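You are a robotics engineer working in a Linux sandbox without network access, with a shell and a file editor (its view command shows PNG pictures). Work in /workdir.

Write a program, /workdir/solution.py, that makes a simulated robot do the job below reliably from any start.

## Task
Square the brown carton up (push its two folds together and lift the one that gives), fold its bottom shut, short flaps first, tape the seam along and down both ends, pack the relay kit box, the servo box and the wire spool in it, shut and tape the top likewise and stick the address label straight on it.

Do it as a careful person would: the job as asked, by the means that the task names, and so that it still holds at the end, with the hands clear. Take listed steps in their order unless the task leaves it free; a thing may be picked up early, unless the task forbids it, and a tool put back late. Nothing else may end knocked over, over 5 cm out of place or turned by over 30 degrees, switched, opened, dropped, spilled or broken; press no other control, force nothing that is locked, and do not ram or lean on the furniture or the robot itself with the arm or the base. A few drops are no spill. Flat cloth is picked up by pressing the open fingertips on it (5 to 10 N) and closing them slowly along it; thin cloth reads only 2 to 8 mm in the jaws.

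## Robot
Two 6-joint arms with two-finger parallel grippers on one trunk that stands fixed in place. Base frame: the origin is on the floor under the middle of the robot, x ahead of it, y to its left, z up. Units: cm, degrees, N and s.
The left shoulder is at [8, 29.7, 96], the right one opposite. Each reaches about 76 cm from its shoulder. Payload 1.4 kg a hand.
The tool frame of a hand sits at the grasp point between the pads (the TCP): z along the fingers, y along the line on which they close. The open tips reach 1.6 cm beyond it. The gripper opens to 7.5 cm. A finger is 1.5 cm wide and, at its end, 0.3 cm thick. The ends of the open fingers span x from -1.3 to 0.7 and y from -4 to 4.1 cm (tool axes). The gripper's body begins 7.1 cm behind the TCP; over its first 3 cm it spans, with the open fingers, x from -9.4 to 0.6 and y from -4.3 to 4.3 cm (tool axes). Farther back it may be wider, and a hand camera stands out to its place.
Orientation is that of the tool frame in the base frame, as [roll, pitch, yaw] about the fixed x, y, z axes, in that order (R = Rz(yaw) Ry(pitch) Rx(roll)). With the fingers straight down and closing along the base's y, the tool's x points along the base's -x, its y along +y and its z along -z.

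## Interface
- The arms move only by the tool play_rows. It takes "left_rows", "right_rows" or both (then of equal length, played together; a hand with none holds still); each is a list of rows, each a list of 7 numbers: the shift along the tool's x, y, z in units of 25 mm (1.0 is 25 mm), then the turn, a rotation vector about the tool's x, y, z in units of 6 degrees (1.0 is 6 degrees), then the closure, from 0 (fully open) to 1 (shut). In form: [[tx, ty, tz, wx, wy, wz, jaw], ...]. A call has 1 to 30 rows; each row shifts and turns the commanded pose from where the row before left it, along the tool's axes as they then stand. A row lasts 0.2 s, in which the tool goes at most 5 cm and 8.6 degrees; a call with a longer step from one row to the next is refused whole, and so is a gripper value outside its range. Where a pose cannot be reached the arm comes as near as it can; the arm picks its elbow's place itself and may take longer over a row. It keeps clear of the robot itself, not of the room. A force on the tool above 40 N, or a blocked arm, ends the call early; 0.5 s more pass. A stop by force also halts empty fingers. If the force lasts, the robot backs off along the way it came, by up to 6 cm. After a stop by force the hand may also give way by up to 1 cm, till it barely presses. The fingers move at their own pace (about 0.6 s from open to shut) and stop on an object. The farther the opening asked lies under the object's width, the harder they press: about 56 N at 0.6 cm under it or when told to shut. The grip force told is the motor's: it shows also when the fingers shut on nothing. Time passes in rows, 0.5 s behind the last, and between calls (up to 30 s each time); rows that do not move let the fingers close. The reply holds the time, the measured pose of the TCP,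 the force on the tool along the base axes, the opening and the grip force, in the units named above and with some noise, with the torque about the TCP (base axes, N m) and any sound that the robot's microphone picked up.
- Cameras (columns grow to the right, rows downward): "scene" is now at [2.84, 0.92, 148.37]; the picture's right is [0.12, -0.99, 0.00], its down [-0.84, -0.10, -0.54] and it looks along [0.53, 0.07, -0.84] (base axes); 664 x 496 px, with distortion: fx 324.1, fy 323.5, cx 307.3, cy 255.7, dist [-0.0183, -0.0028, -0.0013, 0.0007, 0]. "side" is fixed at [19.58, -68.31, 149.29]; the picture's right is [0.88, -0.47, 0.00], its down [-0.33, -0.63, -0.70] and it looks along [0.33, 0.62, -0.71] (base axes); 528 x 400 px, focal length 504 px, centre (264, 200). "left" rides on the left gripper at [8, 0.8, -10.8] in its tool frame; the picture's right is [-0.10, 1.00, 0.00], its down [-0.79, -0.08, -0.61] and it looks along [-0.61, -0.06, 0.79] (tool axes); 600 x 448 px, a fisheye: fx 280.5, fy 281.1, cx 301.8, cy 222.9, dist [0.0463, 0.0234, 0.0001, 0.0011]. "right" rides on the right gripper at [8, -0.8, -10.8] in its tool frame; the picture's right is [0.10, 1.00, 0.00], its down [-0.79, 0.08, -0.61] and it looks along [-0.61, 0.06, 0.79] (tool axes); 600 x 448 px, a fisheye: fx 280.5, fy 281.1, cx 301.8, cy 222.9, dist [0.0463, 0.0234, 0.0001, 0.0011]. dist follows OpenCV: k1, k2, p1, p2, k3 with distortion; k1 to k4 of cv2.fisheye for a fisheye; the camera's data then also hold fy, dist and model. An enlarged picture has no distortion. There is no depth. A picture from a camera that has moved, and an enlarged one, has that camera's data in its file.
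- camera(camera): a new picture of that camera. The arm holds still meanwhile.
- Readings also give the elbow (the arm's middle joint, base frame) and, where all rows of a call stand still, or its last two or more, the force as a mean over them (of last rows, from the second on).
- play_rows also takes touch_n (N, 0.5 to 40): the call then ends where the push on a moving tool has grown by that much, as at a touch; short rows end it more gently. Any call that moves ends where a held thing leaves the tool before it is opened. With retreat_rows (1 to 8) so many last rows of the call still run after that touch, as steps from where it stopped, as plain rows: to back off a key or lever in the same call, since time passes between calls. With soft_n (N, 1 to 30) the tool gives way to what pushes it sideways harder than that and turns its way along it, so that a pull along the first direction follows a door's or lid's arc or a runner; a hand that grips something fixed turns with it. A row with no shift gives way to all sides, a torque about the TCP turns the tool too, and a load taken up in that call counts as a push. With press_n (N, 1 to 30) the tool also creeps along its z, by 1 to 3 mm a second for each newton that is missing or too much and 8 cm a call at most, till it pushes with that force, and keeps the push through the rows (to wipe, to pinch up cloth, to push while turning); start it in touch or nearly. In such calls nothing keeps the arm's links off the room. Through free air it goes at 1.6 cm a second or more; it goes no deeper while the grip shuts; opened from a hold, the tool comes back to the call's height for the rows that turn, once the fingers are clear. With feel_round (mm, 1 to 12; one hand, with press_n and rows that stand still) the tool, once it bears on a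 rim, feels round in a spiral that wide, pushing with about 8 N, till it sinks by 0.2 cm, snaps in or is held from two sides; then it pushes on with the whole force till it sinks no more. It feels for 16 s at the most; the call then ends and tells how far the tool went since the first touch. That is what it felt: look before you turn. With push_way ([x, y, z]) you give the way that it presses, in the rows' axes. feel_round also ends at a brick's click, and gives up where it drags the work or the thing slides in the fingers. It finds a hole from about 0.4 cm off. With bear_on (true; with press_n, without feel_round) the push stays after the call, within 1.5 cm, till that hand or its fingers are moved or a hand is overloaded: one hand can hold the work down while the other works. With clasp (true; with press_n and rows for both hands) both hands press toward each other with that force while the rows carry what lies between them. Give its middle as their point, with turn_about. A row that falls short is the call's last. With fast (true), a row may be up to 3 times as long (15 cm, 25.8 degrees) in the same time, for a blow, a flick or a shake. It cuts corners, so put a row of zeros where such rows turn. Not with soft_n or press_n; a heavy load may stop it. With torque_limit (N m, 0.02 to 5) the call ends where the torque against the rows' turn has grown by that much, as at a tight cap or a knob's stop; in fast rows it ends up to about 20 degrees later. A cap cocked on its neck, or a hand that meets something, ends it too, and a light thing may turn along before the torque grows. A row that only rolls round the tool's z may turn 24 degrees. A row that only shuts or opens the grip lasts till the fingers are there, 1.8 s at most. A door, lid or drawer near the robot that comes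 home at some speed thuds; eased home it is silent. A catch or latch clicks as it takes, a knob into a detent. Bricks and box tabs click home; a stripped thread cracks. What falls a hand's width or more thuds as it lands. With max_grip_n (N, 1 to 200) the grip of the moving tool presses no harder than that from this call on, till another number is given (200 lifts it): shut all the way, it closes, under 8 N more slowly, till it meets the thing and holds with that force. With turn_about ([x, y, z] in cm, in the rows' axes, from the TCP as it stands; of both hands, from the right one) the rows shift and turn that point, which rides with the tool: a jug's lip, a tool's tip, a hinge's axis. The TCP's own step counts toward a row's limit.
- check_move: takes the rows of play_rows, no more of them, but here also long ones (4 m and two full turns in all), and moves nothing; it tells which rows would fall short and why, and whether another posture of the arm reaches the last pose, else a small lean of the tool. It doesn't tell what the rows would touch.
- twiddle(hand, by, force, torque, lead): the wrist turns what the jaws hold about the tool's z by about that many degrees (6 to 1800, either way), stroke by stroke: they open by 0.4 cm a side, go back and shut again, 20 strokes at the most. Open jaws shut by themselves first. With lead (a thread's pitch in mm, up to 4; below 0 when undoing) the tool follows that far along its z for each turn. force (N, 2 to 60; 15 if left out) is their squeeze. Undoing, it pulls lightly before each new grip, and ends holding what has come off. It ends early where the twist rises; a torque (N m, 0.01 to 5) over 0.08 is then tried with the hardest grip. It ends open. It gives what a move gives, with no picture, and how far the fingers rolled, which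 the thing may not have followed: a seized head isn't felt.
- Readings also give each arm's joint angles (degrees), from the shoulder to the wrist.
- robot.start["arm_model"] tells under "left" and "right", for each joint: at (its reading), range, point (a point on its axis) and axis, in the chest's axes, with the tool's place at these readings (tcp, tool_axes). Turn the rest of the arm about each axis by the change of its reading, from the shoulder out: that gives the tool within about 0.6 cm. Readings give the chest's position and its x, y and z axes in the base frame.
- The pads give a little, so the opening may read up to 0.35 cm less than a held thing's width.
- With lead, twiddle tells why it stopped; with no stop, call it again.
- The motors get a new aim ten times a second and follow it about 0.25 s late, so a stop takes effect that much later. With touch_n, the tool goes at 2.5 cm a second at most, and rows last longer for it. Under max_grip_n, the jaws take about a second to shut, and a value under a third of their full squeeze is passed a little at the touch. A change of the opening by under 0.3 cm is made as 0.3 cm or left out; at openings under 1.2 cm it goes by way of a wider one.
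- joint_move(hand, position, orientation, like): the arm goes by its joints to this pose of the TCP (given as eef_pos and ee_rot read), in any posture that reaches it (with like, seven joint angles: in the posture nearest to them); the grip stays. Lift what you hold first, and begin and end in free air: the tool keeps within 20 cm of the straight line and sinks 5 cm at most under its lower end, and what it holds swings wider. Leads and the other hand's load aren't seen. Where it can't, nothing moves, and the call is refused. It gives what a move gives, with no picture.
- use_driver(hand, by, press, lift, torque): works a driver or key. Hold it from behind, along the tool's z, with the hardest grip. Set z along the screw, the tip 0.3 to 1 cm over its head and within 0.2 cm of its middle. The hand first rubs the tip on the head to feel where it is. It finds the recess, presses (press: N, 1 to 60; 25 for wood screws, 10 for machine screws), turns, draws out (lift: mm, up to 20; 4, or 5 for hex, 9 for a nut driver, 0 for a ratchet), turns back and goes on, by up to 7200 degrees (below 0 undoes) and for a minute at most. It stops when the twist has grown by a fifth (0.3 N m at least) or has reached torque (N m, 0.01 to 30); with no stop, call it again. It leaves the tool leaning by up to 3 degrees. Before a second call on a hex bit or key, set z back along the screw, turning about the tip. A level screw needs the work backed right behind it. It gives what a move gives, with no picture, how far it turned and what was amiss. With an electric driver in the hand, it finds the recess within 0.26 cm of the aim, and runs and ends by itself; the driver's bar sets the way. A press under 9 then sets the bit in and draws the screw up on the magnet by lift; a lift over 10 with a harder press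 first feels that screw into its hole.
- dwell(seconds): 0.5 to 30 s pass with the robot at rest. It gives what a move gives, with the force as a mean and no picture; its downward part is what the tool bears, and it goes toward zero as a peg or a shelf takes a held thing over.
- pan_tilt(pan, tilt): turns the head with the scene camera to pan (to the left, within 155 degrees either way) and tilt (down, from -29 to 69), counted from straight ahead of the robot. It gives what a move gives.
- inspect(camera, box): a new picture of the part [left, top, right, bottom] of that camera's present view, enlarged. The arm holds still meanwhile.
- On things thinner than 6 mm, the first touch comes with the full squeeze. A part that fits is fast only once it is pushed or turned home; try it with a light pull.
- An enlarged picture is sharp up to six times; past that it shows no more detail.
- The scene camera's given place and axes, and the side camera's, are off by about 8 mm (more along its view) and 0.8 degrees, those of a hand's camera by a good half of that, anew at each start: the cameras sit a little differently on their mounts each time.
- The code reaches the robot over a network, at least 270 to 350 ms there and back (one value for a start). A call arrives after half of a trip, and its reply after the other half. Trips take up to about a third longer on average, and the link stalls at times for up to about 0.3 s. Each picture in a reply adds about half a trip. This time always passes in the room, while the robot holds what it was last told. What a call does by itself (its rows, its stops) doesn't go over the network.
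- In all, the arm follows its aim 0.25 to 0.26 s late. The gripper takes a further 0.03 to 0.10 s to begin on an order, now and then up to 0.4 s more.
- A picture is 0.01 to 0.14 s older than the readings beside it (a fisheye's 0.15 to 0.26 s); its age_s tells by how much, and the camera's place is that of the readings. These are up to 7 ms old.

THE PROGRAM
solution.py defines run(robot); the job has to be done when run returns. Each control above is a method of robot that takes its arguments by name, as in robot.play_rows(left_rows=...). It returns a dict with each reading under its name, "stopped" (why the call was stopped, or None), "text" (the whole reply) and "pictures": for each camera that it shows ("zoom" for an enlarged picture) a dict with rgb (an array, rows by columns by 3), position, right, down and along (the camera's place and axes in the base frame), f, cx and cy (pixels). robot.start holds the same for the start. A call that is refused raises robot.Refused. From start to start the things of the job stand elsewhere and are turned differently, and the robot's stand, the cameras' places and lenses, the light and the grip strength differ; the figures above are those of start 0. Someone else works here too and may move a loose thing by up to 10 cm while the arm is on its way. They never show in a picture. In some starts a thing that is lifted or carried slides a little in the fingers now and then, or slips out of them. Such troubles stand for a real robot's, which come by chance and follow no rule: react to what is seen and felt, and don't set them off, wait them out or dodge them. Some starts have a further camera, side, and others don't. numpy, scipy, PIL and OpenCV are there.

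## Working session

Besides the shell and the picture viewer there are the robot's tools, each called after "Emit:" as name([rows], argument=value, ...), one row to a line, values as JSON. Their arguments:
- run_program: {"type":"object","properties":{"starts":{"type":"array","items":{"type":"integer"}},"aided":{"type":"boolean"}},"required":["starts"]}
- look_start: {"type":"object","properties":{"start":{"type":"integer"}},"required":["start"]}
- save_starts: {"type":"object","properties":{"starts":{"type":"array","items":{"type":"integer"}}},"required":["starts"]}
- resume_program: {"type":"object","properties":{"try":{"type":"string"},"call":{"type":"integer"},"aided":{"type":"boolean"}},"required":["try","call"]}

Start 0 reads:
time_s: 0.0
left_eef_pos: [37.43, 23.65, 95.59]
left_ee_rot: [-179.6, 0.4, 179.5]
left_force: [-1.0, 0.4, -0.5]
left_torque: [0.03, 0.0, -0.02]
left_grip_width: 7.5
left_grip_force: 0.0
left_joint angles: [9.9, 19.9, 0.0, 86.5, 73.2, 89.6, 9.4]
left_elbow: [16.8, 28.09, 120.78]
right_eef_pos: [26.89, -5.76, 95.55]
right_ee_rot: [-179.9, 0.5, -179.6]
right_force: [-0.4, -0.5, -0.2]
right_torque: [0.05, -0.02, 0.02]
right_grip_width: 7.5
right_grip_force: 0.0
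right_joint angles: [44.1, 17.1, 0.0, 90.3, 72.2, 90.4, 43.6]
right_elbow: [13.0, -23.21, 121.2]
chest position: [0.0, 0.02, 95.99]
chest axes: [[1.0, -0.0004, 0.0], [0.0004, 1.0, 0.0], [0.0, 0.0, 1.0]]
head pan, tilt: [7.1, 57.5]
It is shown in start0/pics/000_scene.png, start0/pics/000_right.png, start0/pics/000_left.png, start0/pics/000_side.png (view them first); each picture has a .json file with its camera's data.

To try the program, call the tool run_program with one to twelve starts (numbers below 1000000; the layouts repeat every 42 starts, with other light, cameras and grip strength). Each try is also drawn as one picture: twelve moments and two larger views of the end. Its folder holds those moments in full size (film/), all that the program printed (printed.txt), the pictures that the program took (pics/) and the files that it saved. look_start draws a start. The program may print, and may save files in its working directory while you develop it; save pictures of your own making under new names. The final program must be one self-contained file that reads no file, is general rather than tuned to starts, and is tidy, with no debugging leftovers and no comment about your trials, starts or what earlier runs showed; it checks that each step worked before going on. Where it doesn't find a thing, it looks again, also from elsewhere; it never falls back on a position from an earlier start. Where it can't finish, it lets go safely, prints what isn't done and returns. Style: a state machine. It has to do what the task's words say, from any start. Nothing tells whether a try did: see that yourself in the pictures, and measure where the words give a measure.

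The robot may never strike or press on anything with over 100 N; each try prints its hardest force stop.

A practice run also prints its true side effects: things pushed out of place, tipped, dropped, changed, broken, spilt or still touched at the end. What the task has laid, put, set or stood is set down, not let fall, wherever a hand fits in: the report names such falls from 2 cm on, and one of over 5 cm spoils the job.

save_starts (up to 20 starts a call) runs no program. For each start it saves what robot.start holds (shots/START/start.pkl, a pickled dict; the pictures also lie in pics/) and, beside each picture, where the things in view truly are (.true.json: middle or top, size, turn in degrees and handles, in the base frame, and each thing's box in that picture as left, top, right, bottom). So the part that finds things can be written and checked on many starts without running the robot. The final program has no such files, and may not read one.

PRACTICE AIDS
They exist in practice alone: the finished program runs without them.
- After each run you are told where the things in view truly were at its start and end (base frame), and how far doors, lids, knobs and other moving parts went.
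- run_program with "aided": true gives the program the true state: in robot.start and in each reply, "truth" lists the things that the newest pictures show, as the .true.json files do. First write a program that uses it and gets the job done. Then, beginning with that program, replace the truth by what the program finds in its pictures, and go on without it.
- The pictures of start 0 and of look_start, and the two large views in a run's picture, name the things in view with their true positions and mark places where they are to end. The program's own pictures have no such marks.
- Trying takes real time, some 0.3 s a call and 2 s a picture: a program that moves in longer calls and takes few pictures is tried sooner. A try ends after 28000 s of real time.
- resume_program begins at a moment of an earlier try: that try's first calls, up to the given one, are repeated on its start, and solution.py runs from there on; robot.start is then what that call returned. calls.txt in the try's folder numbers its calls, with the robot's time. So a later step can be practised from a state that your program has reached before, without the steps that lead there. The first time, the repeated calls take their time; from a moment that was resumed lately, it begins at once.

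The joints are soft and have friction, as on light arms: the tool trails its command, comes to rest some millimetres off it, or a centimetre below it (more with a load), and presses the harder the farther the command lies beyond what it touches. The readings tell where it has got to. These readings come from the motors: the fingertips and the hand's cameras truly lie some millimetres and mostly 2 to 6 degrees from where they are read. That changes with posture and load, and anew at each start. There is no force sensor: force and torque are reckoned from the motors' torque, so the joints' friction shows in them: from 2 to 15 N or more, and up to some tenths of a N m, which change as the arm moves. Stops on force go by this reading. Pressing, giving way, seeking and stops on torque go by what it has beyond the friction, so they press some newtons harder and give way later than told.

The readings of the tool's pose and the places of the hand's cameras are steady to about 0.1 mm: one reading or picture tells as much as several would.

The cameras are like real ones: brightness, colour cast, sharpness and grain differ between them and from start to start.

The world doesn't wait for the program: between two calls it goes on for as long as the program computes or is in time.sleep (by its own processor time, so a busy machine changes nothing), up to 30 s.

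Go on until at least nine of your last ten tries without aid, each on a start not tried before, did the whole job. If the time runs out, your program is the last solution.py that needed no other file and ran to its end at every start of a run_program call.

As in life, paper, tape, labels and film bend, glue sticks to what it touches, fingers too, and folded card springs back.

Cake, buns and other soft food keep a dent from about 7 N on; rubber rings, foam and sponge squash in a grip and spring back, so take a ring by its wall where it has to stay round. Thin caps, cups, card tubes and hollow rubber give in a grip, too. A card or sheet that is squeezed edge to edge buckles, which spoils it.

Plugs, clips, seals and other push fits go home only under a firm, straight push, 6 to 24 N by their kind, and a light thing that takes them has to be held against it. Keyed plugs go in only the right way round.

```bash
cd /workdir && ls -laR . | head -50 && cat start0/pics/*.json; nproc; free -g; python3 -c "import numpy, scipy, cv2, PIL; print(numpy.__version__, scipy.__version__, cv2.__version__, PIL.__version__)"; python3 --version
```

```text
.:
total 16
drwxr-xr-x  4 agent agent 4096 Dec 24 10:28 .
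drwxr-xr-x 22 root  root  4096 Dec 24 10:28 ..
drwxr-xr-x  2 agent agent 4096 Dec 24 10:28 pics
drwxr-xr-x  3 agent agent 4096 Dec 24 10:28 start0

./pics:
total 8
drwxr-xr-x 2 agent agent 4096 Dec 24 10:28 .
drwxr-xr-x 4 agent agent 4096 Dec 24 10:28 ..

./start0:
total 12
drwxr-xr-x 3 agent agent 4096 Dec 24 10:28 .
drwxr-xr-x 4 agent agent 4096 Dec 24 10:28 ..
drwxr-xr-x 2 agent agent 4096 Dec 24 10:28 pics

./start0/pics:
total 1460
drwxr-xr-x 2 agent agent   4096 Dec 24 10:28 .
drwxr-xr-x 3 agent agent   4096 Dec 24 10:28 ..
-rw-r--r-- 1 agent agent    270 Jan  1  1970 000_left.json
-rw-r--r-- 1 agent agent 352606 Jan  1  1970 000_left.png
-rw-r--r-- 1 agent agent    270 Jan  1  1970 000_right.json
-rw-r--r-- 1 agent agent 377205 Jan  1  1970 000_right.png
-rw-r--r-- 1 agent agent    272 Jan  1  1970 000_scene.json
-rw-r--r-- 1 agent agent 399696 Jan  1  1970 000_scene.png
-rw-r--r-- 1 agent agent    197 Jan  1  1970 000_side.json
-rw-r--r-- 1 agent agent 328110 Jan  1  1970 000_side.png
{"position": [29.36, 24.62, 106.37], "right": [0.1081, 0.9941, -0.0067], "down": [0.7826, -0.081, 0.6173], "along": [0.6131, -0.072, -0.7867], "f": 280.5, "cx": 301.8, "cy": 222.9, "fy": 281.1, "dist": [0.0463, 0.0234, 0.0001, 0.0011], "model": "fisheye", "age_s": 0.22}{"position": [18.86, -6.53, 106.25], "right": [-0.1026, 0.9947, -0.002], "down": [0.7811, 0.0818, 0.619], "along": [0.6159, 0.0619, -0.7854], "f": 280.5, "cx": 301.8, "cy": 222.9, "fy": 281.1, "dist": [0.0463, 0.0234, 0.0001, 0.0011], "model": "fisheye", "age_s": 0.184}{"position": [2.84, 0.92, 148.37], "right": [0.1232, -0.9924, 0.0], "down": [-0.8372, -0.104, -0.5369], "along": [0.5328, 0.0662, -0.8437], "f": 324.1, "cx": 307.3, "cy": 255.7, "fy": 323.5, "dist": [-0.0183, -0.0028, -0.0013, 0.0007, 0], "model": "radial",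 "age_s": 0.04}{"position": [19.58, -68.31, 149.29], "right": [0.8834, -0.4686, 0.0], "down": [-0.3334, -0.6284, -0.7029], "along": [0.3294, 0.6209, -0.7113], "f": 504.2, "cx": 264.0, "cy": 200.0, "age_s": 0.039}2
               total        used        free      shared  buff/cache   available
Mem:               3           0           3           0           0           3
Swap:              0           0           0
2.3.5 1.16.1 4.12.0 12.3.0
Python 3.13.15
```

View /workdir/start0/pics/000_scene.png

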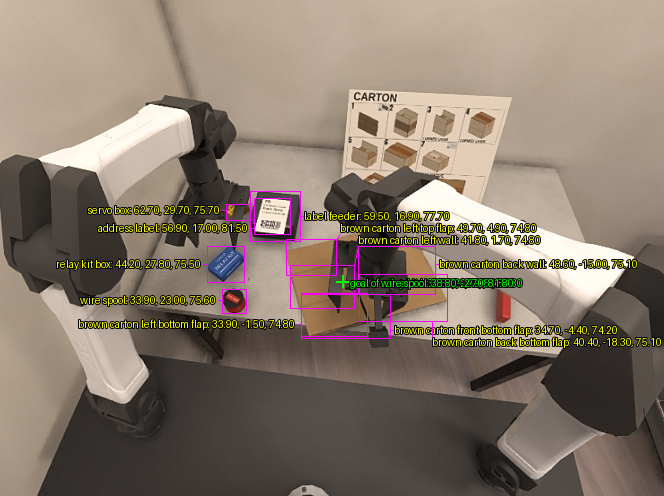

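View /workdir/start0/pics/000_side.png

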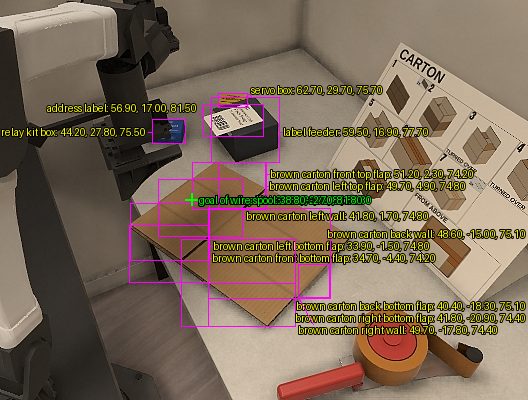

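View /workdir/start0/pics/000_left.png

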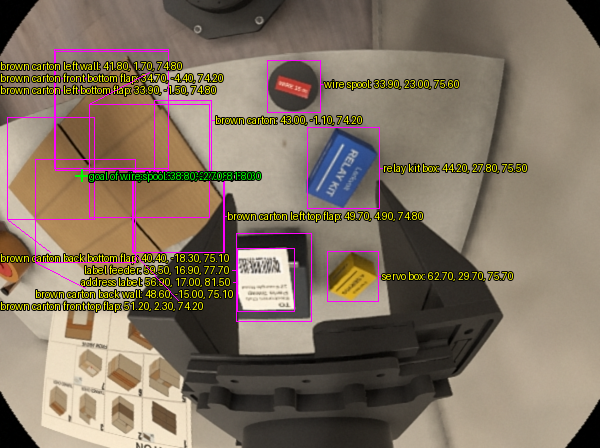

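View /workdir/start0/pics/000_right.png

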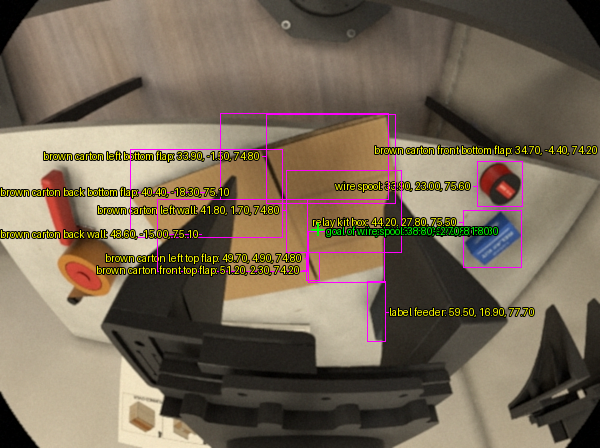

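Emit:
save_starts(starts=[0,1,2,3,4,5,6,7,8,9,10,11,12,13,14,15,16,17,18,19])

```text
shots/0: start.pkl, pics/000_scene.true.json, pics/000_right.true.json, pics/000_left.true.json, pics/000_side.true.json
shots/1: start.pkl, pics/000_scene.true.json, pics/000_right.true.json, pics/000_left.true.json, pics/000_side.true.json
shots/2: start.pkl, pics/000_scene.true.json, pics/000_right.true.json, pics/000_left.true.json, pics/000_side.true.json
shots/3: start.pkl, pics/000_scene.true.json, pics/000_right.true.json, pics/000_left.true.json, pics/000_side.true.json
shots/4: start.pkl, pics/000_scene.true.json, pics/000_right.true.json, pics/000_left.true.json, pics/000_side.true.json
shots/5: start.pkl, pics/000_scene.true.json, pics/000_right.true.json, pics/000_left.true.json, pics/000_side.true.json
shots/6: start.pkl, pics/000_scene.true.json, pics/000_right.true.json, pics/000_left.true.json, pics/000_side.true.json
shots/7: start.pkl, pics/000_scene.true.json, pics/000_right.true.json, pics/000_left.true.json, pics/000_side.true.json
shots/8: start.pkl, pics/000_scene.true.json, pics/000_right.true.json, pics/000_left.true.json, pics/000_side.true.json
shots/9: start.pkl, pics/000_scene.true.json, pics/000_right.true.json, pics/000_left.true.json, pics/000_side.true.json
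shots/10: start.pkl, pics/000_scene.true.json, pics/000_right.true.json, pics/000_left.true.json, pics/000_side.true.json
shots/11: start.pkl, pics/000_scene.true.json, pics/000_right.true.json, pics/000_left.true.json, pics/000_side.true.json
shots/12: start.pkl, pics/000_scene.true.json, pics/000_right.true.json, pics/000_left.true.json, pics/000_side.true.json
shots/13: start.pkl, pics/000_scene.true.json, pics/000_right.true.json, pics/000_left.true.json, pics/000_side.true.json
shots/14: start.pkl, pics/000_scene.true.json, pics/000_right.true.json, pics/000_left.true.json, pics/000_side.true.json
shots/15: start.pkl, pics/000_scene.true.json, pics/000_right.true.json, pics/000_left.true.json, pics/000_side.true.json
shots/16: start.pkl, pics/000_scene.true.json, pics/000_right.true.json, pics/000_left.true.json, pics/000_side.true.json
shots/17: start.pkl, pics/000_scene.true.json, pics/000_right.true.json, pics/000_left.true.json, pics/000_side.true.json
shots/18: start.pkl, pics/000_scene.true.json, pics/000_right.true.json, pics/000_left.true.json, pics/000_side.true.json
shots/19: start.pkl, pics/000_scene.true.json, pics/000_right.true.json, pics/000_left.true.json, pics/000_side.true.json
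```

Emit:
save_starts(starts=[20,21,22,23,24,25,26,27,28,29,30,31,32,33,34,35,36,37,38,39])

```text
shots/20: start.pkl, pics/000_scene.true.json, pics/000_right.true.json, pics/000_left.true.json, pics/000_side.true.json
shots/21: start.pkl, pics/000_scene.true.json, pics/000_right.true.json, pics/000_left.true.json, pics/000_side.true.json
shots/22: start.pkl, pics/000_scene.true.json, pics/000_right.true.json, pics/000_left.true.json, pics/000_side.true.json
shots/23: start.pkl, pics/000_scene.true.json, pics/000_right.true.json, pics/000_left.true.json, pics/000_side.true.json
shots/24: start.pkl, pics/000_scene.true.json, pics/000_right.true.json, pics/000_left.true.json, pics/000_side.true.json
shots/25: start.pkl, pics/000_scene.true.json, pics/000_right.true.json, pics/000_left.true.json, pics/000_side.true.json
shots/26: start.pkl, pics/000_scene.true.json, pics/000_right.true.json, pics/000_left.true.json, pics/000_side.true.json
shots/27: start.pkl, pics/000_scene.true.json, pics/000_right.true.json, pics/000_left.true.json, pics/000_side.true.json
shots/28: start.pkl, pics/000_scene.true.json, pics/000_right.true.json, pics/000_left.true.json, pics/000_side.true.json
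shots/29: start.pkl, pics/000_scene.true.json, pics/000_right.true.json, pics/000_left.true.json, pics/000_side.true.json
shots/30: start.pkl, pics/000_scene.true.json, pics/000_right.true.json, pics/000_left.true.json, pics/000_side.true.json
shots/31: start.pkl, pics/000_scene.true.json, pics/000_right.true.json, pics/000_left.true.json, pics/000_side.true.json
shots/32: start.pkl, pics/000_scene.true.json, pics/000_right.true.json, pics/000_left.true.json, pics/000_side.true.json
shots/33: start.pkl, pics/000_scene.true.json, pics/000_right.true.json, pics/000_left.true.json, pics/000_side.true.json
shots/34: start.pkl, pics/000_scene.true.json, pics/000_right.true.json, pics/000_left.true.json, pics/000_side.true.json
shots/35: start.pkl, pics/000_scene.true.json, pics/000_right.true.json, pics/000_left.true.json, pics/000_side.true.json
shots/36: start.pkl, pics/000_scene.true.json, pics/000_right.true.json, pics/000_left.true.json, pics/000_side.true.json
shots/37: start.pkl, pics/000_scene.true.json, pics/000_right.true.json, pics/000_left.true.json, pics/000_side.true.json
shots/38: start.pkl, pics/000_scene.true.json, pics/000_right.true.json, pics/000_left.true.json, pics/000_side.true.json
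shots/39: start.pkl, pics/000_scene.true.json, pics/000_right.true.json, pics/000_left.true.json, pics/000_side.true.json
```

Emit:
save_starts(starts=[40,41,42,43])

```text
shots/40: start.pkl, pics/000_scene.true.json, pics/000_right.true.json, pics/000_left.true.json, pics/000_side.true.json
shots/41: start.pkl, pics/000_scene.true.json, pics/000_right.true.json, pics/000_left.true.json, pics/000_side.true.json
shots/42: start.pkl, pics/000_scene.true.json, pics/000_right.true.json, pics/000_left.true.json, pics/000_side.true.json
shots/43: start.pkl, pics/000_scene.true.json, pics/000_right.true.json, pics/000_left.true.json, pics/000_side.true.json
```

```bash
cd /workdir && ls shots/0 shots/0/pics; cat shots/0/pics/000_scene.true.json; echo; cat shots/0/pics/000_side.true.json | head -c 3000; python3 -c "
import pickle
s=pickle.load(open('shots/0/start.pkl','rb'))
for k,v in s.items():
    if k=='pictures':
        for c,p in v.items(): print(c,{a:(b if a!='rgb' else b.shape) for a,b in p.items()})
    else: print(k,':',v)
"
```

```text
shots/0:
pics
start.pkl

shots/0/pics:
000_left.json
000_left.png
000_left.true.json
000_right.json
000_right.png
000_right.true.json
000_scene.json
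000_scene.png
000_scene.true.json
000_side.json
000_side.png
000_side.true.json
{"time_s": 0.0, "things": [{"name": "brown carton", "centre": [43.0, -1.1, 74.2], "size": [21.0, 10.1, 0.4], "yaw": -68.0, "tilt": 0, "foot_top_z": [74.0, 74.3]}, {"name": "relay kit box", "centre": [44.2, 27.8, 75.5], "size": [8.2, 5.2, 3.0], "yaw": -30.0, "tilt": 0, "foot_top_z": [74.0, 77.0], "box": [207, 246, 244, 282]}, {"name": "brown carton inside", "top": [38.8, -2.7, 81.8], "size": [19.8, 13.8], "yaw": -68.0}, {"name": "servo box", "centre": [62.7, 29.7, 75.7], "size": [6.4, 4.6, 3.4], "yaw": -36.0, "tilt": 0, "foot_top_z": [74.0, 77.4], "box": [226, 204, 250, 220]}, {"name": "wire spool", "centre": [33.9, 23.0, 75.6], "size": [5.2, 5.2, 3.2], "yaw": 68.0, "tilt": 0, "foot_top_z": [74.0, 77.2], "box": [222, 289, 246, 313]}, {"name": "address label", "centre": [56.9, 17.0, 81.5], "size": [7.6, 11.4, 0.0], "yaw": -90.0, "tilt": 0, "foot_top_z": [81.4, 81.6], "box": [254, 198, 290, 234]}, {"name": "brown carton left bottom flap", "centre": [33.9, -1.5, 74.8], "handles": [[32.1, -4.8, 74.9]], "moves": "turns", "axis": [0.38, -0.93, 0.03], "pivot": [37.5, 0.0, 74.8], "now": 0.0, "shut_open": [90.0, 0.0], "box": [301, 293, 367, 336]}, {"name": "brown carton front bottom flap", "centre": [34.7, -4.4, 74.2], "handles": [[30.7, -2.4, 74.2]], "moves": "turns", "axis": [-0.38, 0.93, 0.0], "pivot": [38.3, -3.0, 74.2], "now": 0.0, "shut_open": [90.0, 0.0], "box": [301, 294, 390, 338]}, {"name": "brown carton left wall", "centre": [41.8, 1.7, 74.8], "moves": "turns", "axis": [-0.93, -0.38, 0.0], "pivot": [44.6, -5.2, 74.9], "now": 2.0, "shut_open": [90.0, 0.0], "box": [290, 265, 354, 308]}, {"name": "brown carton back bottom flap", "centre": [40.4, -18.3, 75.1], "handles": [[38.9, -22.6, 75.1]], "moves":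 "turns", "axis": [0.38, -0.93, 0.0], "pivot": [43.9, -16.9, 75.1], "now": 0.0, "shut_open": [90.0, 0.0], "box": [359, 274, 447, 321]}, {"name": "label feeder", "centre": [59.5, 16.9, 77.7], "size": [12.0, 11.8, 7.5], "yaw": -90.0, "tilt": 0, "foot_top_z": [74.0, 81.5], "box": [250, 191, 300, 241]}, {"name": "brown carton right bottom flap", "centre": [41.8, -20.9, 74.4], "handles": [[38.2, -19.8, 74.4]], "moves": "turns", "axis": [-0.38, 0.93, -0.03], "pivot": [45.4, -19.5, 74.4], "now": -0.0, "shut_open": [90.0, 0.0]}, {"name": "brown carton left top flap", "centre": [49.7, 4.9, 74.8], "handles": [[52.4, 6.0, 74.8]], "moves": "turns", "axis": [-0.38, 0.93, -0.03], "pivot": [46.2, 3.5, 74.8], "now": 0.0, "shut_open": [90.0, 0.0], "box": [286, 239, 336, 275]}, {"name": "brown carton back wall", "centre": [48.6, -15.0, 75.1], "moves": "turns", "axis": [-0.93, -0.38, 0.0], "pivot": [52.5, -24.7, 74.9], "now": 178.0, "shut_open": [90.0, 0.0], "box": [358, 246, 435, 294]}, {"name": "brown carton front top flap", "centre": [51.2, 2.3, 74.2], "handles": [[53.9, 3.4, 74.2]], "moves": "turns", "axis": [0.38, -0.93, 0.0], "pivot": [47.6, 0.8, 74.2], "now": 0.0, "shut_open": [90.0, 0.0]}, {"name": "brown carton right wall", "centre": [49.7, -17.8, 74.4], "moves": "turns", "axis": [-0.93, -0.38, 0.0], "pivot": [46.9, -10.8, 74.3], "now": 2.0, "shut_open": [90.0, 0.0]}]}
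{"time_s": 0.0, "things": [{"name": "brown carton", "centre": [43.0, -1.1, 74.2], "size": [21.0, 10.1, 0.4], "yaw": -68.0, "tilt": 0, "foot_top_z": [74.0, 74.3]}, {"name": "relay kit box", "centre": [44.2, 27.8, 75.5], "size": [8.2, 5.2, 3.0], "yaw": -30.0, "tilt": 0, "foot_top_z": [74.0, 77.0], "box": [152, 119, 185, 143]}, {"name": "brown carton inside", "top": [38.8, -2.7, 81.8], "size": [19.8, 13.8], "yaw": -68.0}, {"name": "servo box", "centre": [62.7, 29.7, 75.7], "size": [6.4, 4.6, 3.4], "yaw": -36.0, "tilt": 0, "foot_top_z": [74.0, 77.4], "box": [218, 93, 247, 107]}, {"name": "wire spool", "centre": [33.9, 23.0, 75.6], "size": [5.2, 5.2, 3.2], "yaw": 68.0, "tilt": 0, "foot_top_z": [74.0, 77.2]}, {"name": "address label", "centre": [56.9, 17.0, 81.5], "size": [7.6, 11.4, 0.0], "yaw": -90.0, "tilt": 0, "foot_top_z": [81.4, 81.6], "box": [203, 104, 263, 136]}, {"name": "brown carton left bottom flap", "centre": [33.9, -1.5, 74.8], "handles": [[32.1, -4.8, 74.9]], "moves": "turns", "axis": [0.38, -0.93, 0.03], "pivot": [37.5, 0.0, 74.8], "now": 0.0, "shut_open": [90.0, 0.0], "box": [130, 203, 209, 260]}, {"name": "brown carton front bottom flap", "centre": [34.7, -4.4, 74.2], "handles": [[30.7, -2.4, 74.2]], "moves": "turns", "axis": [-0.38, 0.93, 0.0], "pivot": [38.3, -3.0, 74.2], "now": 0.0, "shut_open": [90.0, 0.0], "box": [129, 225, 208, 282]}, {"name": "brown carton left wall", "centre": [41.8, 1.7, 74.8], "moves": "turns", "axis": [-0.93, -0.38, 0.0], "pivot": [44.6, -5.2, 74.9], "now": 2.0, "shut_open": [90.0, 0.0], "box": [158, 179, 242, 236]}, {"name": "brown carton back bottom flap", "centre": [40.4, -18.3, 75.1], "handles": [[38.9, -22.6, 75.1]], "moves": "turns", "axis": [0.38, -0.93, 0.0], "pivot": [43.9, -16.9, 75.1], "now": 0.0, "shut_open": [90.0, 0.0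], "box": [181, 239, 295, 326]}, {"name": "label feeder", "centre": [59.5, 16.9, 77.7], "size": [12.0, 11.8, 7.5], "yaw": -90.0, "tilt": 0, "foot_top_z": [74.0, 81.5], "box": [211, 97, 279, 162]}, {"name": "brown carton right bottom flap", "centre": [41.8, -20.9, 74.4], "handles": [[38.2, -19.8, 74.4]], "moves": "turns", "axis": [-0.38, 0.93, -0.03], "pivot": [45.4, -19.5, 74.4], "now": -0.0, "shut_open": [90.0, 0.0], "box": [208, 283, 295, 326]}, {"name": "brown carton left top flap", "centre": [49.7, 4.9, 74.8], "handles": [[52.4, 6.0, 74.8]], "moves": "turns", "axis": [-0.38, 0.93, -0.03], "pivot": [46.2, 3.5, 74.8], "now": 0.0, "shut_open": [90.0, 0.0], "box": [192, 162, 265, 209]}, {"name": "brown carton back wall", "centre": [48.6, -15.0, 75.1], "moves": "turns", "axis": [-0.93, -0.38, 0.0], "pivot": [52.5, -24.7, 74.9], "now": 178.0, "shut_open": [90.0, 0.0], "box": [208, 208, 330, 298]}, {"name": "brown carton front top flap", "centre": [51.2, 2.3, 74.2], "handles": [[53.9, 3.4, 74.2]], "moves": "turns", "axis": [0.38, -0.93, 0.0], "pivot": [47.6, 0.8, 74.2], "now": 0.0, "shut_open": [90.0, 0.0], "box": [218, 162, 266, 208]}, {"name": "brown carton right wall", "centre": [stopped : None
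text : time_s: 0.0
left_eef_pos: [37.43, 23.65, 95.59]
left_ee_rot: [-179.6, 0.4, 179.5]
left_force: [-1.0, 0.4, -0.5]
left_torque: [0.03, 0.0, -0.02]
left_grip_width: 7.5
left_grip_force: 0.0
left_joint angles: [9.9, 19.9, 0.0, 86.5, 73.2, 89.6, 9.4]
left_elbow: [16.8, 28.09, 120.78]
right_eef_pos: [26.89, -5.76, 95.55]
right_ee_rot: [-179.9, 0.5, -179.6]
right_force: [-0.4, -0.5, -0.2]
right_torque: [0.05, -0.02, 0.02]
right_grip_width: 7.5
right_grip_force: 0.0
right_joint angles: [44.1, 17.1, 0.0, 90.3, 72.2, 90.4, 43.6]
right_elbow: [13.0, -23.21, 121.2]
chest position: [0.0, 0.02, 95.99]
chest axes: [[1.0, -0.0004, 0.0], [0.0004, 1.0, 0.0], [0.0, 0.0, 1.0]]
head pan, tilt: [7.1, 57.5]
time_s : 0.0
left_eef_pos : [37.43, 23.65, 95.59]
left_ee_rot : [-179.6, 0.4, 179.5]
left_force : [-1.0, 0.4, -0.5]
left_torque : [0.03, 0.0, -0.02]
left_grip_width : 7.5
left_grip_force : 0.0
left_joint angles : [9.9, 19.9, 0.0, 86.5, 73.2, 89.6, 9.4]
left_elbow : [16.8, 28.09, 120.78]
right_eef_pos : [26.89, -5.76, 95.55]
right_ee_rot : [-179.9, 0.5, -179.6]
right_force : [-0.4, -0.5, -0.2]
right_torque : [0.05, -0.02, 0.02]
right_grip_width : 7.5
right_grip_force : 0.0
right_joint angles : [44.1, 17.1, 0.0, 90.3, 72.2, 90.4, 43.6]
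right_elbow : [13.0, -23.21, 121.2]
chest position : [0.0, 0.02, 95.99]
chest axes : [[1.0, -0.0004, 0.0], [0.0004, 1.0, 0.0], [0.0, 0.0, 1.0]]
head pan, tilt : [7.1, 57.5]
scene {'position': array([  2.84,   0.92, 148.37]), 'right': array([ 0.1232, -0.9924,  0.    ]), 'down': array([-0.8372, -0.104 , -0.5369]), 'along': array([ 0.5328,  0.0662, -0.8437]), 'f': 324.1, 'cx': 307.3, 'cy': 255.7, 'fy': 323.5, 'dist': array([-0.0183, -0.0028, -0.0013,  0.0007,  0.    ]), 'model': 'radial', 'age_s': 0.04, 'rgb': (496, 664, 3)}
right {'position': array([ 18.86,  -6.53, 106.25]), 'right': array([-0.1026,  0.9947, -0.002 ]), 'down': array([0.7811, 0.0818, 0.619 ]), 'along': array([ 0.6159,  0.0619, -0.7854]), 'f': 280.5, 'cx': 301.8, 'cy': 222.9, 'fy': 281.1, 'dist': array([0.0463, 0.0234, 0.0001, 0.0011]), 'model': 'fisheye', 'age_s': 0.184, 'rgb': (448, 600, 3)}
left {'position': array([ 29.36,  24.62, 106.37]), 'right': array([ 0.1081,  0.9941, -0.0067]), 'down': array([ 0.7826, -0.081 ,  0.6173]), 'along': array([ 0.6131, -0.072 , -0.7867]), 'f': 280.5, 'cx': 301.8, 'cy': 222.9, 'fy': 281.1, 'dist': array([0.0463, 0.0234, 0.0001, 0.0011]), 'model': 'fisheye', 'age_s': 0.22, 'rgb': (448, 600, 3)}
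side {'position': array([ 19.58, -68.31, 149.29]), 'right': array([ 0.8834, -0.4686,  0.    ]), 'down': array([-0.3334, -0.6284, -0.7029]), 'along': array([ 0.3294,  0.6209, -0.7113]), 'f': 504.2, 'cx': 264.0, 'cy': 200.0, 'age_s': 0.039, 'rgb': (400, 528, 3)}
arm_model : {'left': {'at': [9.93, 19.89, 0.0, 86.52, 73.16, 89.63, 9.43], 'range': [[-148.0, 173.0], [-88.0, 118.0], [0.0, 0.0], [2.0, 175.0], [-88.0, 88.0], [2.0, 178.0], [-118.0, 118.0]], 'point': [[6.0, 30.0, -4.09], [7.97, 29.65, 0.0], [7.97, 29.65, 0.0], [16.82, 28.11, 24.83], [41.64, 23.76, 23.66], [45.58, 23.07, 16.29], [41.71, 23.73, 12.73]], 'axis': [[0.0, 0.0, -1.0], [0.1724, 0.985, 0.0], [0.0, 0.0, 0.0], [0.1724, 0.985, 0.0], [0.1724, 0.985, 0.0], [0.985, -0.1724, 0.0076], [-0.0064, 0.0076, 1.0]], 'slides': [False, False, False, False, False, False, False], 'tcp': [37.4, 23.67, -0.4], 'tool_axes': [[-0.9999, 0.0086, -0.0064], [0.0086, 0.9999, -0.0075], [0.0064, -0.0076, -1.0]]}, 'right': {'at': [44.05, 17.09, 0.0, 90.34, 72.22, 90.41, 43.64], 'range': [[-148.0, 173.0], [-88.0, 118.0], [0.0, 0.0], [2.0, 175.0], [-88.0, 88.0], [2.0, 178.0], [-118.0, 118.0]], 'point': [[6.0, -30.0, -4.09], [7.44, -28.61, 0.0], [7.44, -28.61, 0.0], [13.01, -23.21, 25.23], [31.1, -5.71, 23.62], [33.98, -2.93, 16.24], [31.17, -5.68, 12.69]], 'axis': [[0.0, 0.0, 1.0], [-0.6953, 0.7187, 0.0], [0.0, 0.0, 0.0], [-0.6953, 0.7187, 0.0], [-0.6953, 0.7187, 0.0], [-0.7187, -0.6953, -0.0062], [0.0094, -0.0009, -1.0]], 'slides': [False, False, False, False, False, False, False], 'tcp': [26.9, -5.73, -0.45], 'tool_axes': [[-0.9999, -0.0072, -0.0094], [-0.0072, 1.0, -0.0009], [0.0094, -0.0009, -1.0]]}}
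```

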